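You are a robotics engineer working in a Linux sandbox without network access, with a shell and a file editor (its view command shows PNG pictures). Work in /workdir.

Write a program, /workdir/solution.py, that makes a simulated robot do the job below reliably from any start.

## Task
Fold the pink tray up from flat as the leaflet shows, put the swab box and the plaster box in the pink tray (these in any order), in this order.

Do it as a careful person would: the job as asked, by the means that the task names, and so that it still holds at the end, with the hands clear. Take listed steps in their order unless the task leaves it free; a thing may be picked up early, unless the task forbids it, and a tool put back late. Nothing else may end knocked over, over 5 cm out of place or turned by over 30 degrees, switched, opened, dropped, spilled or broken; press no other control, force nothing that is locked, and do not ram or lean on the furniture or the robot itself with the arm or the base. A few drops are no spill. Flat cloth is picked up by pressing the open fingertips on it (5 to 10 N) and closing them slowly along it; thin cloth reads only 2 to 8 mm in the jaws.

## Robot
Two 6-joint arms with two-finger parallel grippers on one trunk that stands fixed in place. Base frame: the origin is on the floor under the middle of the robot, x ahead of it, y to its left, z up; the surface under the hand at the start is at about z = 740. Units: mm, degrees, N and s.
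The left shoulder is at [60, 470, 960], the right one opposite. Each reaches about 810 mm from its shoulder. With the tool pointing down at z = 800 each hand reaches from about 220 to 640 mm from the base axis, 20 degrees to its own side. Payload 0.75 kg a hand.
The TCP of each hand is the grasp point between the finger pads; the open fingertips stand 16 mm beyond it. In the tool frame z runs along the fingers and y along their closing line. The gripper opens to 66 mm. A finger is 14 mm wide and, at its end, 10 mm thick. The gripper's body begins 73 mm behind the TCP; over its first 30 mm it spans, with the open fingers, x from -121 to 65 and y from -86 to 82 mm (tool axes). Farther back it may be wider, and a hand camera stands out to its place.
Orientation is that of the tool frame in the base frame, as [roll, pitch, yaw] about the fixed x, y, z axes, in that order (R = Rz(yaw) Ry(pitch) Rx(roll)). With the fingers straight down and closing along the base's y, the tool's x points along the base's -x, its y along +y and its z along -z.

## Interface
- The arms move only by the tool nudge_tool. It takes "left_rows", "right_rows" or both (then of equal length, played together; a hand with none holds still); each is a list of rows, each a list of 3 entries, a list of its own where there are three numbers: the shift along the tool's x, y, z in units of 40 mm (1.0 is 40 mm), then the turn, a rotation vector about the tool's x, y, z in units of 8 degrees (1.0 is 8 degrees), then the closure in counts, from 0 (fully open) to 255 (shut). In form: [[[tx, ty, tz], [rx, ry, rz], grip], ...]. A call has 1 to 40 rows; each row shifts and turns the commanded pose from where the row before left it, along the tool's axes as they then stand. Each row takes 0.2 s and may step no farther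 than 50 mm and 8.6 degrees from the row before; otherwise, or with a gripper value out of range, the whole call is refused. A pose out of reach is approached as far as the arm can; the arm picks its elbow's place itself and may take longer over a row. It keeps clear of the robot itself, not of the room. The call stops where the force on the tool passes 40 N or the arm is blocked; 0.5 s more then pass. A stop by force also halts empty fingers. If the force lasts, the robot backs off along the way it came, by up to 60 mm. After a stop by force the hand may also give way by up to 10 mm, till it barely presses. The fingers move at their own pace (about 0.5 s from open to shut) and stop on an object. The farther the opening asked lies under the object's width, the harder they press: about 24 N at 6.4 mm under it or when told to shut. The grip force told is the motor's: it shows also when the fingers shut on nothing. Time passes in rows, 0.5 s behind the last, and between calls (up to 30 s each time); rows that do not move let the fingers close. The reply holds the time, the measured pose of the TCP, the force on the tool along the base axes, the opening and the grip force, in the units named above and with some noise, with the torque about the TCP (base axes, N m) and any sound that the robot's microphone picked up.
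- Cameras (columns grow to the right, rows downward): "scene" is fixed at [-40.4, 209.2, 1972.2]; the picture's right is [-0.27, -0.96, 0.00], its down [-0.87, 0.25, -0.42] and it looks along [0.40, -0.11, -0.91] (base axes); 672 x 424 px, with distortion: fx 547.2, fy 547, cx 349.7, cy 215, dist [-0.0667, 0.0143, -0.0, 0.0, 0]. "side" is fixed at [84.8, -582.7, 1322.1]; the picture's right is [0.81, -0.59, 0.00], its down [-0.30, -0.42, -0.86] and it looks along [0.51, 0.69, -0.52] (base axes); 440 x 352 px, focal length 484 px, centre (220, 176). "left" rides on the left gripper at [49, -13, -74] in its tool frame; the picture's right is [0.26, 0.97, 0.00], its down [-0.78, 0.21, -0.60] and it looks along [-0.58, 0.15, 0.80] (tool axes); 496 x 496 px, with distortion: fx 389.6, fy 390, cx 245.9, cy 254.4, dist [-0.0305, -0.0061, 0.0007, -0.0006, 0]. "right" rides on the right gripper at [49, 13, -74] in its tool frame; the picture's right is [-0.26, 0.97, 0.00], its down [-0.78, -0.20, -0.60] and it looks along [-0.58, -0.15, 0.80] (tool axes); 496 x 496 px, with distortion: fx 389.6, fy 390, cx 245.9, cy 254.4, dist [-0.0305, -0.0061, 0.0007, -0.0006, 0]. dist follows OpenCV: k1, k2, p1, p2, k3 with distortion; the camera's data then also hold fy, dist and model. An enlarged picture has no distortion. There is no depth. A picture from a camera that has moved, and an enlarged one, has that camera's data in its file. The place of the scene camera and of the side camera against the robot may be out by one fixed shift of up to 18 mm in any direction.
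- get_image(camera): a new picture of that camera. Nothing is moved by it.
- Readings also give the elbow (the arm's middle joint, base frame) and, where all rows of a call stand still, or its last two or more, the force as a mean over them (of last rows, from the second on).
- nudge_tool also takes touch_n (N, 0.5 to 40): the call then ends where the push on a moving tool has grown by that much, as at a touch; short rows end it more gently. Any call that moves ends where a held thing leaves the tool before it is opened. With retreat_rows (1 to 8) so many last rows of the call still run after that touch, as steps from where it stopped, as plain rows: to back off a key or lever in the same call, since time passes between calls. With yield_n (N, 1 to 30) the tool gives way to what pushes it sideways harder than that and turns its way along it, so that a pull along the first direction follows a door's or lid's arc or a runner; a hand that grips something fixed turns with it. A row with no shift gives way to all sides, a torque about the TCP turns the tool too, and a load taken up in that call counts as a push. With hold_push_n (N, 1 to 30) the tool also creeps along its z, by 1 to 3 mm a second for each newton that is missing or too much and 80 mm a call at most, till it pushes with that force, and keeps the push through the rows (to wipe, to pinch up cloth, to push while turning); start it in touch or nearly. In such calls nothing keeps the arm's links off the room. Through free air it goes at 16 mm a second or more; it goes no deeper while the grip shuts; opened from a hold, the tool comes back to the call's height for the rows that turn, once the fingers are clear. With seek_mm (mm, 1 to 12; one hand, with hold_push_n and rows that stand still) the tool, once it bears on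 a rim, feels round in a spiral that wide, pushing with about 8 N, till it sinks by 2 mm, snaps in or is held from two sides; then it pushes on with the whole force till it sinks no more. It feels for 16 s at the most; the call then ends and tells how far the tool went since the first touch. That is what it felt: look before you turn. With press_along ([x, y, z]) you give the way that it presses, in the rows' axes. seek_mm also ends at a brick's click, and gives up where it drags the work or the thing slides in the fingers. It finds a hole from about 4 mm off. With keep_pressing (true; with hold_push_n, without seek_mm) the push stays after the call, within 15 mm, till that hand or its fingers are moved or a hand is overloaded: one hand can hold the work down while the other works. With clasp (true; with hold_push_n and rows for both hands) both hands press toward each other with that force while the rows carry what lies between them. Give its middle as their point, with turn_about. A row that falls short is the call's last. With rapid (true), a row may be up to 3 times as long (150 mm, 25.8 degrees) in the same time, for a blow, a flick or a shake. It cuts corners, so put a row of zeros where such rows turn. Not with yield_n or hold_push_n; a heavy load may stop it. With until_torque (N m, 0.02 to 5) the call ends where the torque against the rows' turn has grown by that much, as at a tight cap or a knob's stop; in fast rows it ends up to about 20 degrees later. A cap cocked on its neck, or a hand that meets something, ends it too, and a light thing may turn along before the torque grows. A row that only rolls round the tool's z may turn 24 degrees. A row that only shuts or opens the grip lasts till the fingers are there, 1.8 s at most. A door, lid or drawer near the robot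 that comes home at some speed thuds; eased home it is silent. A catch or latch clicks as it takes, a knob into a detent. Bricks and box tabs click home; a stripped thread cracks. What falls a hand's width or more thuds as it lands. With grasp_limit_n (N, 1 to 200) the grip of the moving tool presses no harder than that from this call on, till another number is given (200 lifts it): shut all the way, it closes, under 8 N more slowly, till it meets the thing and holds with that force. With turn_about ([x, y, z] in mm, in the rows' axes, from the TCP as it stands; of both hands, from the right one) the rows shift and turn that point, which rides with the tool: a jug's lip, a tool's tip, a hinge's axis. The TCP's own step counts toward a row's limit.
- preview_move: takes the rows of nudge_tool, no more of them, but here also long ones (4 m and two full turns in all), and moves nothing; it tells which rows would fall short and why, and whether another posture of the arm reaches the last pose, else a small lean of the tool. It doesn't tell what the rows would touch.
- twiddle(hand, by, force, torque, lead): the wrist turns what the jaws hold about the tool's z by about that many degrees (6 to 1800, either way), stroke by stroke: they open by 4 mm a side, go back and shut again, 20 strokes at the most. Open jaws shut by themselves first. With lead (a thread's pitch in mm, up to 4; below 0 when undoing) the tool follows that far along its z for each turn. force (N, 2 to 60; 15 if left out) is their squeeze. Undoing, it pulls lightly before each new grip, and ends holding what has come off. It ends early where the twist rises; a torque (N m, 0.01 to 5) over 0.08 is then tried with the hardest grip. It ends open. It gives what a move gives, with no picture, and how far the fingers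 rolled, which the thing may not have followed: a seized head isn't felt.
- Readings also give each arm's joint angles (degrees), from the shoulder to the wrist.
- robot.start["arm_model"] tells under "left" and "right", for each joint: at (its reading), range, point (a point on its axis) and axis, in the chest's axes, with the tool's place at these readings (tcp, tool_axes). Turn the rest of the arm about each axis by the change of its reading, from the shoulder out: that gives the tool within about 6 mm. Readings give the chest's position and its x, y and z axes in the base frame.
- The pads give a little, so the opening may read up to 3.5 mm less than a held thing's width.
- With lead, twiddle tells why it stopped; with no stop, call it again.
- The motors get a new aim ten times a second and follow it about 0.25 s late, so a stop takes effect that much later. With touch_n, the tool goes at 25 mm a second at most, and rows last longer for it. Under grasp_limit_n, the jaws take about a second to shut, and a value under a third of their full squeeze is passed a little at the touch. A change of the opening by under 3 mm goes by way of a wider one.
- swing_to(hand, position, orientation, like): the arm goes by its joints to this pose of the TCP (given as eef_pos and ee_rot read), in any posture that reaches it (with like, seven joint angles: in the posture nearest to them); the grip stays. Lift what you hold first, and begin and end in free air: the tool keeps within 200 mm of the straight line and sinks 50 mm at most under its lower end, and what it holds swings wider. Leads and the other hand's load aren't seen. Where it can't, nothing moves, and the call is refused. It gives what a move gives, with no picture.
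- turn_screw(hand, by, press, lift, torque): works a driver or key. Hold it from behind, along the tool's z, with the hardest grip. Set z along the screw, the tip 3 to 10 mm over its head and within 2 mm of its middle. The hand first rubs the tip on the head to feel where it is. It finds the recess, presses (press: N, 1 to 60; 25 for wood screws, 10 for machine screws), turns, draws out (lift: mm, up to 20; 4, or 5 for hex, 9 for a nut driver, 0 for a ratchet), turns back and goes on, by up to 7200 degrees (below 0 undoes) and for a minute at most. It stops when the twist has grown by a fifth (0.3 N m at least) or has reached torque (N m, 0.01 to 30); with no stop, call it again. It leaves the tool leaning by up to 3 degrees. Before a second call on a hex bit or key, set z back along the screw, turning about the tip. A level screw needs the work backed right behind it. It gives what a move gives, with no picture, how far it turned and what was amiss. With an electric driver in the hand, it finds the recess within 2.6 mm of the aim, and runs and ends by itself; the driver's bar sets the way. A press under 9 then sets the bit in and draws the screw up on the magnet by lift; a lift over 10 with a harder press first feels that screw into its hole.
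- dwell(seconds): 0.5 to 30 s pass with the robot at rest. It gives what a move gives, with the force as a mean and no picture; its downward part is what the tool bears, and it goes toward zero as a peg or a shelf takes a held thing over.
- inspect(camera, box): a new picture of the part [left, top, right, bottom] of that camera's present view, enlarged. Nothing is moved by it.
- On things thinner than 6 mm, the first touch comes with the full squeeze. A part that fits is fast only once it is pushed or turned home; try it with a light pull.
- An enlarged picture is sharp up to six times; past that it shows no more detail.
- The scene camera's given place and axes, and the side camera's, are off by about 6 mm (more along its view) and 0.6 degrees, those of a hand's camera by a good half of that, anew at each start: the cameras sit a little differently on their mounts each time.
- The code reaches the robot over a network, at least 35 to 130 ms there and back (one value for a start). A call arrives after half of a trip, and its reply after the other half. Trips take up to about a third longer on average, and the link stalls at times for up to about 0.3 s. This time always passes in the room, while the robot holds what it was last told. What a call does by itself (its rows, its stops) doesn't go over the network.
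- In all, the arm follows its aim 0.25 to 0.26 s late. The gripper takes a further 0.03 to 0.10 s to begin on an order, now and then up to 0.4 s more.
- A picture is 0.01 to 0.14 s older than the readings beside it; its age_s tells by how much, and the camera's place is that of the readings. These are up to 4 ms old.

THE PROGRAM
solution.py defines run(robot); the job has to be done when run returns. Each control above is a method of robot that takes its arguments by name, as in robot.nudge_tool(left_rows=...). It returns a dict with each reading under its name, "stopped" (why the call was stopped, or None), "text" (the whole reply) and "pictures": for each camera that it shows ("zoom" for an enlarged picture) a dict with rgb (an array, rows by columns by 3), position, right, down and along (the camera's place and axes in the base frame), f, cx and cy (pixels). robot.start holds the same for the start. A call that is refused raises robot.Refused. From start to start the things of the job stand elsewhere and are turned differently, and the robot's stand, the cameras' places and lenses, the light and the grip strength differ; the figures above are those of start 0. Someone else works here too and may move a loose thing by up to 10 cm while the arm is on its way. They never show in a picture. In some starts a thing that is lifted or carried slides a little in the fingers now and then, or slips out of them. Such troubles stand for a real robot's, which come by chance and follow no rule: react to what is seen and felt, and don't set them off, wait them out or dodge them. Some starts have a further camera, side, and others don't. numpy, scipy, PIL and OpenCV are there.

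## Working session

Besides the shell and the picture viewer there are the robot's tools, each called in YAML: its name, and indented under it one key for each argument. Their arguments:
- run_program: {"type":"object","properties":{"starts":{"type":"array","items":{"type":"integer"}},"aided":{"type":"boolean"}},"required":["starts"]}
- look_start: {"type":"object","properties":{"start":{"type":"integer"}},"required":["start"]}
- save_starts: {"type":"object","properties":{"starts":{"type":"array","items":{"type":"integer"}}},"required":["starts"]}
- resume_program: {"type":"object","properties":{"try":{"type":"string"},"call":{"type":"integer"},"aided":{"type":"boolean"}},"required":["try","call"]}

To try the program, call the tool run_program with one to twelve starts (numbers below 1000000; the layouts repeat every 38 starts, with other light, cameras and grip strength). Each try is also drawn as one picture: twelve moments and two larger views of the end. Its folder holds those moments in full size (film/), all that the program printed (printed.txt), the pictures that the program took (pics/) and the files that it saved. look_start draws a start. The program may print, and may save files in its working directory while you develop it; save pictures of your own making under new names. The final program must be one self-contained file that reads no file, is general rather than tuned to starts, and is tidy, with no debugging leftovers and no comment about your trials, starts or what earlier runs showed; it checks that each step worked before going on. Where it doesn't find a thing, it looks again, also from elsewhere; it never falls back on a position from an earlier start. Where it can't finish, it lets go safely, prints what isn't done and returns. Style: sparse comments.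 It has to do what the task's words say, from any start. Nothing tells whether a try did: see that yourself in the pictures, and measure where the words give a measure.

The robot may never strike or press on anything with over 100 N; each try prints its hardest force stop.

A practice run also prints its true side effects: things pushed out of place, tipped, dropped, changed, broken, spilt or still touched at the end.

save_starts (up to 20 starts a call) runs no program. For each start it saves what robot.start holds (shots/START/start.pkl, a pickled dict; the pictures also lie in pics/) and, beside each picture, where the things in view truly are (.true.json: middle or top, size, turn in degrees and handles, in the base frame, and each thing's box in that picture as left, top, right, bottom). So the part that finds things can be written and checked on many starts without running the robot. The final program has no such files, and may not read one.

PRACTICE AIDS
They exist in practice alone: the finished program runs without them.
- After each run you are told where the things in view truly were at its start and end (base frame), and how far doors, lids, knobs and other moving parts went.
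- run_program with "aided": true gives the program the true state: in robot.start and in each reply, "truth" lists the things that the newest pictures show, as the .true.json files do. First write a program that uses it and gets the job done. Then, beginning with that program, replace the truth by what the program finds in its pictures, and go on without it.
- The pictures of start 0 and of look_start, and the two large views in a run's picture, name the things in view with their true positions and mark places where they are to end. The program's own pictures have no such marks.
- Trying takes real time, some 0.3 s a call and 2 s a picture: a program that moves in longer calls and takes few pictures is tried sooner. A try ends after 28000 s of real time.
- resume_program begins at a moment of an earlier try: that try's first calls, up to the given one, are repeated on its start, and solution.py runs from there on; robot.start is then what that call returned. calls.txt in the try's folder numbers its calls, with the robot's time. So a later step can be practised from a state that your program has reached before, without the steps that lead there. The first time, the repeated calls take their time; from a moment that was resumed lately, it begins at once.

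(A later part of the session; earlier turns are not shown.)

```bash
cd /workdir && ls && wc -l *.py tools/*
```

```text
__pycache__
cal.py
core.py
dev.py
full_aided.py
job.py
lib0.py
mot.py
pics
runs
shots
solution.py
start0
state
tools
view
vis0.py
   28 cal.py
  240 core.py
   47 dev.py
   36 full_aided.py
  158 job.py
   73 lib0.py
   89 mot.py
   37 solution.py
   65 vis0.py
   20 tools/cal1.py
   43 tools/cal2.py
   16 tools/cam.py
   40 tools/dry.py
   17 tools/etau.py
    2 tools/last.sh
    2 tools/log.sh
    3 tools/logs.sh
   13 tools/mont.py
    2 tools/side.sh
   10 tools/starts.py
    9 tools/stiff.py
   14 tools/tru.py
  964 total
```

```bash
cd /workdir && cat core.py && cat job.py
```

```text
import cv2
import numpy as np
from scipy import ndimage
from scipy.spatial.transform import Rotation

TABLE = 740.
X, Y, Z = np.eye(3)
TIP = np.array([0, 0, 16.])


class Trouble(Exception):
    """The job cannot go on."""


def turn(degrees):
    return Rotation.from_rotvec(np.radians(degrees)).as_matrix()


def turn_of(matrix):
    return np.degrees(Rotation.from_matrix(matrix).as_rotvec())


def sin(degrees):
    return np.sin(np.radians(degrees))


def cos(degrees):
    return np.cos(np.radians(degrees))


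def about_y(a):
    return np.array([[cos(a), 0, sin(a)], [0, 1, 0], [-sin(a), 0, cos(a)]])


def about_z(a):
    return np.array([[cos(a), -sin(a), 0], [sin(a), cos(a), 0], [0, 0, 1]])


class Frame:
    """A place on the table: x, y and yaw."""

    def __init__(self, x, y, yaw):
        self.pose = np.array([x, y, yaw], float)
        self.origin = np.array([x, y, TABLE])
        self.axes = about_z(yaw)

    def __call__(self, *point):
        return self.origin + self.axes @ np.array(point, float)

    def local(self, points):
        return (points - self.origin) @ self.axes

    def tool(self, heading, lean_u=0, lean_v=0):
        """Fingers down, camera side toward heading, wrist leaning by so many degrees."""
        return self.axes @ turn([-lean_v, lean_u, 0]) @ about_z(heading) @ np.diag([1., -1, -1])


# ---------------------------------------------------------------- arms

UPPER_ARM, FOREARM, HAND = np.array([59.5, 0, 300]), 300., 199.8
LOWEST = np.array([-170, -100, 16, -150, 6, -171])
HIGHEST = np.array([170, 67, 172, 150, 122, 171])
GIVE = np.array([.34, .16, .16, .9, .29, 1.8])
PLAY = np.array([.08, .85, .2, .2, .25, .2])
DRAG = np.array([.07, .16, .2, .08, .12, .05])


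def chain(q):
    """Joint places and axes, TCP and tool axes, all from the shoulder."""
    waist = about_z(q[0])
    upper = waist @ about_y(q[1])
    fore = upper @ about_y(q[2])
    rolled = fore @ about_z(q[3])
    tool = rolled @ about_y(q[4]) @ about_z(q[5])
    elbow = upper @ UPPER_ARM
    wrist = elbow + FOREARM * fore[:, 2]
    places = np.array([0 * Z, 0 * Z, elbow, elbow, wrist, wrist])
    axes = np.array([Z, waist[:, 1], waist[:, 1], fore[:, 2], rolled[:, 1], tool[:, 2]])
    return places, axes, wrist + HAND * tool[:, 2], tool


def joints_for(tcp, tool):
    wrist = tcp - HAND * tool[:, 2]
    upper = np.linalg.norm(UPPER_ARM)
    bend = (wrist @ wrist - upper ** 2 - FOREARM ** 2) / (2 * upper * FOREARM)
    bend = np.degrees(np.arccos(np.clip(bend, -1, 1)))
    waist, slope, inner, crank = np.degrees(np.arctan2(
        [wrist[1], np.hypot(*wrist[:2]), FOREARM * sin(bend), UPPER_ARM[0]],
        [wrist[0], wrist[2], upper + FOREARM * cos(bend), UPPER_ARM[2]]))
    m = (about_z(waist) @ about_y(slope - inner + bend)).T @ tool
    hand = np.arctan2([m[1, 2], np.hypot(m[0, 2], m[1, 2]), m[2, 1]], [m[0, 2], m[2, 2], -m[2, 0]])
    return np.r_[waist, slope - inner - crank, bend + crank, np.degrees(hand)]


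def torques(q, force, torque=np.zeros(3)):
    places, axes, tcp, _ = chain(q)
    return np.cross(axes, tcp - places) @ force / 1000 + axes @ torque


def weight_torques(q):
    places, axes, _, tool = chain(q)
    masses = ((8, places[2] / 2, 1), (7.5, (places[2] + places[4]) / 2, 2), (10, places[4] + 110 * tool[:, 2], 4))
    arms = sum(n * (np.arange(6) <= last)[:, None] * (middle - places) for n, middle, last in masses)
    return (axes * np.cross(arms, -Z)).sum(1) / 1000


class Arm:
    """Plans in true coordinates and offsets joint errors, play and softness in its commands."""

    def __init__(self, name, reply):
        self.name = name
        self.side = -1 if name == 'left' else 1
        self.shoulder = np.array(reply['chest position']) + [60, -470 * self.side, 0]
        self.errors = np.zeros(22)
        self.play, self.slack, self.plan = PLAY.copy(), np.zeros(6), []
        self.read(reply)
        self.command = self.sent = self.aim = self.q
        self.bend = np.zeros(6)
        self.opening, self.push = self.told = self.width, np.zeros(3)

    def read(self, reply):
        get = lambda key: np.array(reply[f'{self.name}_{key}'], float)
        self.read_pose = get('eef_pos'), Rotation.from_euler('xyz', get('ee_rot'), degrees=True).as_matrix()
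        self.q = joints_for(self.read_pose[0] - self.shoulder, self.read_pose[1])
        self.force, self.torque, self.width = get('contact_force'), get('ft_torque'), float(get('width'))

    def pose(self, q=None, errors=None):
        q = self.q if q is None else q
        e = self.errors if errors is None else errors
        tcp, tool = chain(q + e[:6] + e[6:12] * weight_torques(q))[2:]
        return self.shoulder + e[12:15] + tcp, tool

    def point(self, at=TIP, q=None):
        tcp, tool = self.pose(q)
        return tcp + tool @ at

    def solve(self, point, tool, at=TIP, give=18):
        """Joint angles; where the arm is too short the wrist leans up to give degrees toward the shoulder."""
        e = self.errors
        axis = np.cross(point - self.shoulder, Z)
        for lean in np.arange(0, give + .1, .25):
            leaning = turn(lean * axis / np.linalg.norm(axis)) @ tool
            q = joints_for(point - leaning @ at - self.shoulder - e[12:15], leaning)
            q = q - e[:6] - e[6:12] * weight_torques(q)
            if q[1] < HIGHEST[1] - 2 and q[2] > LOWEST[2] + 5:
                break
        return q

    def reaches(self, q, margin=0):
        return bool((q > LOWEST + margin).all() and (q < HIGHEST - margin).all())

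    def add(self, q, opening=None, push=None):
        if not self.reaches(q):
            raise Trouble(f'the {self.name} hand cannot reach its work {q.round()}')
        self.aim = q
        self.opening = self.opening if opening is None else opening
        self.push = self.push if push is None else np.array(push, float)
        self.plan.append((q, self.opening, self.push))

    def line(self, point=None, tool=None, at=TIP, opening=None, push=None, step=20, rows=1):
        start, before, opened, pushed = self.point(at, self.aim), self.pose(self.aim)[1], self.opening, self.push
        shift = 0 * start if point is None else point - start
        spin = 0 * start if tool is None else turn_of(before.T @ tool)
        more = 0 * start if push is None else push - pushed
        rows = int(np.ceil(max(rows, np.linalg.norm(shift) / step, np.linalg.norm(spin) / 5, np.linalg.norm(more) / 4)))
        for k in np.arange(1, rows + 1) / rows:
            self.add(self.solve(start + k * shift, before @ turn(k * spin), at),
                     None if opening is None else opened + k * (opening - opened), pushed + k * more)

    def swing(self, point, tool, at=TIP, opening=None):
        start, end = self.aim, self.solve(point, tool, at)
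        change = np.abs(end - start)
        rows = int(np.ceil(max(1, np.linalg.norm(point - self.point(at, start)) / 28, change[:3].max() / 4, change.max() / 6)))
        for k in np.arange(1, rows + 1) / rows:
            self.add(start + k * (end - start), opening, (0, 0, 0))

    def wait(self, rows):
        for _ in range(rows):
            self.add(self.aim)

    def row(self, q, opening, push):
        bend = GIVE * torques(q, push)
        loading = (bend - self.bend) * (np.abs(bend) > np.abs(self.bend))
        self.slack = np.clip(self.slack + (q - self.sent + loading) / (.3 if push.any() else .12), -1, 1)
        self.sent, self.bend, self.told = q, bend, (opening, push)
        command = q + bend + (self.play + DRAG) * self.slack
        place, axes = chain(self.command)[2:]
        while True:
            tcp, tool = chain(command)[2:]
            shift, spin = (tcp - place) @ axes / 40, turn_of(axes.T @ tool) / 8
            if np.linalg.norm(shift) < 1.2 and np.linalg.norm(spin) < 1.05:
                break
            command = command + .1 * (self.command - command)
        self.command = command
        return [shift.tolist(), spin.tolist(), int(np.clip(round(255 * (1 - opening / 66)), 0, 255))]

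    def forget(self):
        """Drops what is planned but not yet sent."""
        self.plan = []
        self.aim, self.opening, self.push = self.sent, *self.told

    def learn(self, cut_short):
        if cut_short:
            self.command = self.sent = self.q
            self.slack, self.bend, self.told = np.zeros(6), np.zeros(6), (self.told[0], np.zeros(3))
            self.forget()
        if cut_short or self.push.any():
            return
        bent = GIVE * torques(self.q, self.force, self.torque)
        miss = (self.q - bent - self.command + self.play * self.slack) / (1 + (bent / .4) ** 2)
        self.command = self.command + .3 * miss
        self.play = np.clip(self.play - .1 * miss * self.slack, 0, 1.5)


class Body:
    def __init__(self, robot):
        self.robot = robot
        self.left, self.right = self.arms = Arm('left', robot.start), Arm('right', robot.start)

    def take(self, reply):
        self.reply = reply
        for arm in self.arms:
            arm.read(reply)
        return reply

    def move(self, **options):
        """Plays both arms' plans together."""
        busy = [arm for arm in self.arms if arm.plan]
        length = max((len(arm.plan) for arm in busy), default=0)
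        plans = {arm: arm.plan + arm.plan[-1:] * (length - len(arm.plan)) for arm in busy}
        for arm in busy:
            arm.plan = []
        for first in range(0, length, 40):
            rows = {f'{arm.name}_rows': [arm.row(*step) for step in plans[arm][first:first + 40]] for arm in busy}
            reply = self.take(self.robot.nudge_tool(**rows, **options))
            cut_short = reply['stopped'] or ('out of reach' in reply['text'] and 'out of reach')
            for arm in self.arms if reply['stopped'] else busy:
                arm.learn(cut_short)
            if cut_short:
                raise Trouble(f'a move was cut short ({cut_short})')
from cal import *
import dev
def corner(tool, opening=0, toward=-Z):
    """The fingertips' corner or edge that lies farthest toward a direction."""
    return np.r_[np.clip((toward @ tool)[:2] * 30, -1, 1) * [6.5, 7 + opening / 2], 16]
class Job:
    def __init__(s,robot):
        s.body=Body(robot); s.arms=s.body.arms; s.move=s.body.move; s.robot=robot; s.tray=None
    def other(s,arm): return s.arms[arm is s.arms[0]]
    def say(s,tag,*arms):
        o=f'{s.robot.n} {tag}: '
        for a in arms[:1]: o+=f"{a.name[0]} tip{s.tray.local(a.point())} err{(a.point()-a.point(q=a.aim))@s.tray.axes} F{-a.force@s.tray.axes} "
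        print(o+s.robot.angles())
    def look(s,half=170,cam='scene',at=(0,0,15)):
        c=s.pic0[cam]; d=s.tray(*at)-c['position']; z=d@c['along']
        x=c['cx']+c['f']*(d@c['right'])/z; y=c['cy']+c['f']*(d@c['down'])/z; h=half*c['f']/z; H,W=c['rgb'].shape[:2]
        return s.robot.inspect(camera=cam,box=[int(max(0,x-h*W/H)),int(max(0,y-h)),int(min(W,x+h*W/H)),int(min(H,y+h))])['pictures']['zoom']
    def track(s):
        if s.tray is None or not dev.DRY: s.tray=Frame(*s.robot.pose())
    def rise(s,arm,height,step=15):
        p=arm.point(q=arm.aim)
        if arm.push.any(): p=arm.point(); arm.line(p,push=arm.push*Z,rows=2); arm.line(p+Z,push=0*Z,rows=3)
        if p[2]<TABLE+height: arm.line(np.r_[p[:2],TABLE+height],step=step)
    def park(s,*arms):
        for a in arms or s.arms:
            s.rise(a,110); a.swing(np.array([300,-a.side*310,900.]),Frame(0,0,-90).tool(-90,a.side*12),opening=a.opening)
        s.move()
    def attempt(s,stroke,*args):
        try: stroke(*args)
        except Trouble as e:
            print('CUT',str(e)[:70]); [s.say('after',a) for a in s.arms]
            for a in s.arms: a.forget(); a.opening>1 and (a.line(opening=66),a.wait(3)); s.rise(a,90,8)
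            s.move(); s.park()
        s.look(); s.track(); s.say('parked')
    def press(s,force,*arms):
        for _ in range(6):
            for a in arms:
                at=corner(a.pose(a.aim)[1]); p=a.point(at,a.aim); p[2]=a.point(at)[2]-.5; a.line(p,at=at,push=-force*Z,rows=4,step=3)
            s.move(); s.say('press',*arms)
            if all(a.force[2]>.6*force and abs(a.point()[2]-a.point(q=a.aim)[2])<2 for a in arms): return
        raise Trouble('the hand does not feel the table')
    def drag(s,goal,span=95,v=0):
        T=s.tray; level=Frame(0,0,-90)
        for a in s.arms:
            tool=level.tool(-90,a.side*20,-8); a.swing(T(a.side*span,v,80),tool,corner(tool),0); a.line(T(a.side*span,v,8),at=corner(tool),step=10)
        s.move(); s.press(10,*s.arms); touch={a:(a.q,TABLE+1.6) for a in s.arms}
        at={a:corner(a.pose(a.aim)[1]) for a in s.arms}; spot={a:T.local(a.point(at[a],a.aim)) for a in s.arms}
        d=goal.pose-T.pose; n=int(max(np.linalg.norm(goal(*p)-T(*p)) for p in spot.values())/6)+1; load={a:10 for a in s.arms}; o=''
        for k in np.r_[.2,.5,1:n+1]:
            for a in s.arms:
                p=Frame(*(T.pose+d*k/n))(*spot[a]); way=p-a.point(at[a],a.aim); load[a]+=np.clip(.5*(13-a.force[2]),-5,3)
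                a.line(p,at=at[a],push=-load[a]*Z+min(k+.5,1.5)*4*way/(np.linalg.norm(way)+.2),rows=2)
            s.move(); o+=' '+'/'.join(f'{a.force[2]:.0f}' for a in s.arms)
        print('drag',o,[round(v) for v in load.values()])
        s.tray=goal; s.say('dragged',*s.arms); s.touch={a.name:[touch[a],(a.q,TABLE+1.6)] for a in s.arms}
        s.park()
    def calibrate(s):
        T=s.tray
        for a in s.arms:
            k=a.side; V=[]; a.opening=66
            for head,lu,lv,u,v,z in((0,-5,0,70,-30,150),(-45,10,-10,70,-20,120),(-90,25,0,90,-20,130),(-90,-5,-10,110,-50,110),(-135,15,15,60,-50,130),(-180,25,0,60,-40,110),(-175,5,-10,70,20,120)):
                a.swing(T(k*u,v,z),T.tool(-90+k*(head+90),k*lu,lv)); a.wait(1); s.move(); V.append(snap(s.body,a))
            s.park(a); calibrate(a,V,T,s.touch[a.name])
    def angle(s,name):
        if name not in s.robot.now: print('  (stale)',name)
        return s.robot.T.get(name,{}).get('now',0)
    def hold(s,arm,u,v,force=18,lean=18,inward=90,lean_v=0):
        T=s.tray; tool=T.tool(-90-inward*arm.side,arm.side*lean,lean_v); at=corner(tool); s.rise(arm,70)
        arm.swing(T(u,v,85),tool,at,0); arm.line(T(u,v,12),at=at,step=12); arm.line(T(u,v,1.6),at=at,step=3); arm.wait(1); arm.line(push=-force*Z,rows=5)
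        away=(T.origin-arm.shoulder)*[1,1,0]; s.tray=Frame(*T.pose+2.7*away/np.linalg.norm(away)); return s.tray
    def lift_edge(s,arm,edge,start,end,tool,at,preload=5,aside=0,brace=4):
        """edge(a): point and direction of the free edge"""
        T=s.tray; p,d=edge(start); out=d*[1,1,0]/np.hypot(*d[:2]); height=p[2]-TABLE; below=Z*min(height+.5,16)
        arm.line(p-below+7*out+10*Z,tool,at,step=12)
        arm.line(p-below+5*out,at=at,step=3); arm.wait(1); s.move(); s.say('down',arm)
        arm.line(p-below,at=at,step=2,push=aside-preload*d); arm.wait(1); h=s.other(arm); h.line(push=h.push+brace*out-aside*.7,rows=3); s.move(); s.say('preload',arm)
        for a in np.r_[start+np.arange(1,14,1.4),np.arange(start+15,end,3),end]:
            p,d=edge(a); arm.line(p-below,at=at,push=(aside-preload*d)*np.clip((80-a)/45,0,1))
            if start<28 and len(arm.plan)==14: s.move(); s.say(f'lifting {a:.0f}',arm); s.say('  holder',s.other(arm))
        arm.wait(1); s.move(); s.say(f'lift {a:.0f}',arm)
        return below
    def wall_stroke(s,k,arm,start,over,tries=0):
        T=s.tray; holder=s.other(arm); m=arm.side; low=start<28; u=m*((16 if k>0 else 10) if low else 32); out=k*T.axes[:,1]; lean=m*(24 if low else 16)
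        tool=T.tool(-90-m*90,lean,-k*4); at=corner(tool,0,-out-Z)
        edge=lambda a,r=47.2:(T(u,k*(61+r*cos(a)),.8+r*sin(a)),cos(a)*out+sin(a)*Z)
        if low and k>0: s.hold(holder,-m*16,3,19,35,15,-10)
        elif low: s.hold(holder,-m*10,15,18,39,-30,19)
        else: s.hold(holder,-m*38,-k*35,13,24)
        s.move(); arm.swing(edge(start)[0]*[1,1,0]+6*out+(TABLE+75)*Z,tool,at,0); s.move(); s.say('held',holder,arm)
        if low:
            s.lift_edge(arm,edge,start,88,tool,at,(4 if k>0 else 12)+1.5*tries,-m*T.axes[:,0]*(3 if k>0 else 2),(6 if k>0 else 8)+.5*tries)
            for a in 75,55,35: arm.line(edge(a,52+(75-a)/4)[0],at=at,push=0*Z,step=9)
        else:
            s.lift_edge(arm,edge,start,max(start+18,90),tool,at,2*(start<50))
            for a in np.linspace(95,over,9): arm.line(edge(a,33)[0]+.8*edge(a-90)[1],T.tool(-90-m*90,lean,k*(a-110)/6),at=at)
            arm.wait(1); s.move(); s.say(f'fold {over}',arm); s.say('  holder',holder)
            for a in np.linspace(over,75,6): arm.line(edge(a,33+(over-a)/4)[0],at=at)
        s.rise(arm,75); s.move(); s.say('free',arm,holder); s.park()
    def ear_stroke(s,k,arm,start,over):
        T=s.tray; holder=s.other(arm); m=arm.side
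        def stance(a,z,back=0,r=42):
            way=np.array([-m*sin(a),-k*cos(a),0]); tool=T.tool(-90,-16*way[0]+m*4,max(-15*way[1],-11))
            at=corner(tool,0,.035*T.axes@way)
            return T(m*(88.4+r*cos(a)),k*(61-r*sin(a)),z)-(back+.8)*T.axes@way,tool,at
        s.hold(holder,-m*48,-k*38,16,26); s.move(); arm.swing(*stance(start,85,22),opening=0); arm.line(*stance(start,60,22),step=9); arm.line(*stance(start,14,20),step=6); s.move(); s.say('down',arm,holder)
        for a in np.linspace(start,over,int((over-start)/7)+2):
            arm.line(*stance(a,np.interp(a,[0,40,90,165],[14,17,17,8])),step=5)
            if len(arm.plan)>13: s.move(); s.say(f'ear {a:.0f}',arm)
        arm.wait(1); s.move(); s.say(f'ear {over}',arm)
        for a in np.linspace(over,60,9): arm.line(*stance(a,9))
        s.rise(arm,75); s.move(); s.say('free',arm,holder); s.park()
    def straighten(s,arm):
        T=s.tray; holder=s.other(arm); m=arm.side; s.hold(holder,-m*45,0,lean=22); s.move()
        for k in 1,-1:
            tool=T.tool(-90,m*18,k*4); at=corner(tool,0,-k*T.axes[:,1])*[1,0,1]
            arm.swing(T(m*45,k*100,75),tool,at,0); arm.line(T(m*45,k*100,34),at=at,step=7); arm.line(T(m*45,k*56,34),at=at,step=4); arm.wait(1); s.move(); s.say('straight',arm)
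            arm.line(T(m*45,k*85,34),at=at,step=7); s.rise(arm,75); s.move(); s.say('free',arm)
        s.park()
    def flap_lift(s,arm,angles):
        m=arm.side; T=s.hold(s.other(arm),m*5,0,15,24); out=m*T.axes[:,0]; L=np.array([46.9,4.8,46.3]); b=np.cumsum(angles)
        def edge(a):
            c=b+np.array([np.interp(a,[0,30,75],[0,17,27]),np.interp(a,[0,30,75],[0,24,66]),a])
            return T(m*(92.3+L@cos(c)),0,.8+L@sin(c)),cos(c[2])*out+sin(c[2])*Z
        tool=T.tool(-90,-m*4); at=corner(tool,0,-out)*[0,1,1]
        s.move(); arm.swing(edge(0)[0]*[1,1,0]+6*out+(TABLE+85)*Z,tool,at,0); s.move(); s.say('held',s.other(arm),arm)
        s.lift_edge(arm,edge,0,75-b[2],tool,at,4)
        arm.line(edge(58-b[2])[0]+14*out,at=at,push=0*Z,step=5); s.rise(arm,85); s.move(); s.say('free',arm); s.park()
    def flap_roll(s,arm,angles,fold=84,reach=32):
        m=arm.side; T=s.hold(s.other(arm),-m*40,0,15,24); out=m*T.axes[:,0]; L=np.array([46.9,4.8,46.3]); b=np.cumsum(angles); eu,ez=L@cos(b),L@sin(b)
        tool=T.tool(-90,m*20); lead=np.sign(corner(tool,0,-out)[1]); at=np.array([0,lead*8.5,16]); e=lambda a:np.array([cos(a),sin(a)])
        radius=np.hypot(eu,ez); first=np.degrees(np.arctan2(ez,eu)); below=max(ez-12,10)
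        s.move(); arm.swing(T(m*(104.8+eu),0,85),tool,at,0); s.move(); s.say('held',s.other(arm),arm)
        arm.line(T(m*(104.8+eu),0,below),at=at,step=7); arm.line(T(m*(86.8+eu),0,below),at=at,step=4); s.move(); s.say('under',arm)
        for f in np.linspace(0,1,12)[1:]:
            a=first+4+f*(58-first); r=radius+f*(min(radius,83)-radius); lean=20-f*22; w=66*np.clip(f*1.5-.5,0,1); over=12-f
            arm.line(T(m*(90.8+r*cos(a)-over*sin(lean)),0,r*sin(a)-over*cos(lean)),T.tool(-90,m*lean),np.array([0,lead*(w/2+8.5),16]),w)
        s.move(); s.say('raised',arm)
        def stance(outer,top,inner,reach,gap):
            way=outer+top+inner; lean=np.interp(way,[90,130],[-2,min(10,90-outer)]); apex=[90.8,.8]+46.9*e(outer); past=way>180-lean
            p=apex+4.8*e(outer+top)+(reach-8.5*past)*e(way)+.8*e(way-90)
            w=np.clip((apex-p)@e(-lean)+.8+gap,6,66)
            arm.line(T(m*p[0],0,p[1]),T.tool(-90,m*lean),np.array([0,lead*(w/2+8.5*(not past)),16]),w)
        def go(tag):
            try: s.move()
            except Trouble as e:
                if 'left the tool' not in str(e): raise
            s.say(f'{tag} w{arm.width}',arm)
        t=fold-10; r=reach
        K=np.array([(33,50,11,r,60),(45,t,10,r,60),(66,t,10,r,60),(87,t,10,r,40),(88,86,14,r,20),(89,90,28,r,8),(89,96,39,r+2,2),(89,100,48,r+9,1),(89,100,56,49,0)],float)
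        for k in range(1,len(K)):
            for f in(.25,.5,.75,1): stance(*(K[k-1]+f*(K[k]-K[k-1])))
            go(f'roll {K[k][:3].round()}')
        arm.line(T(m*88.4,0,9),T.tool(-90),opening=5,rows=6); arm.line(opening=0); arm.wait(3); go('pinch')
        if arm.width>7.5: arm.line(T(m*88.4,0,11),push=8*Z,rows=4); arm.wait(2); go('pull')
        arm.line(arm.point(),push=0*Z,rows=2); arm.wait(1); go('rest')
        arm.line(arm.point()-2*Z,push=-10*Z,rows=4); go('down')
        arm.line(opening=4); arm.wait(3); go('light')
        arm.line(arm.point(),push=0*Z,rows=3); arm.line(opening=10); arm.wait(2); go('open'); arm.line(arm.point(q=arm.aim)-8*out+8*Z,opening=66,rows=3); arm.wait(2); go('wide'); s.rise(arm,85); s.move(); s.say('free',arm); s.park()
```

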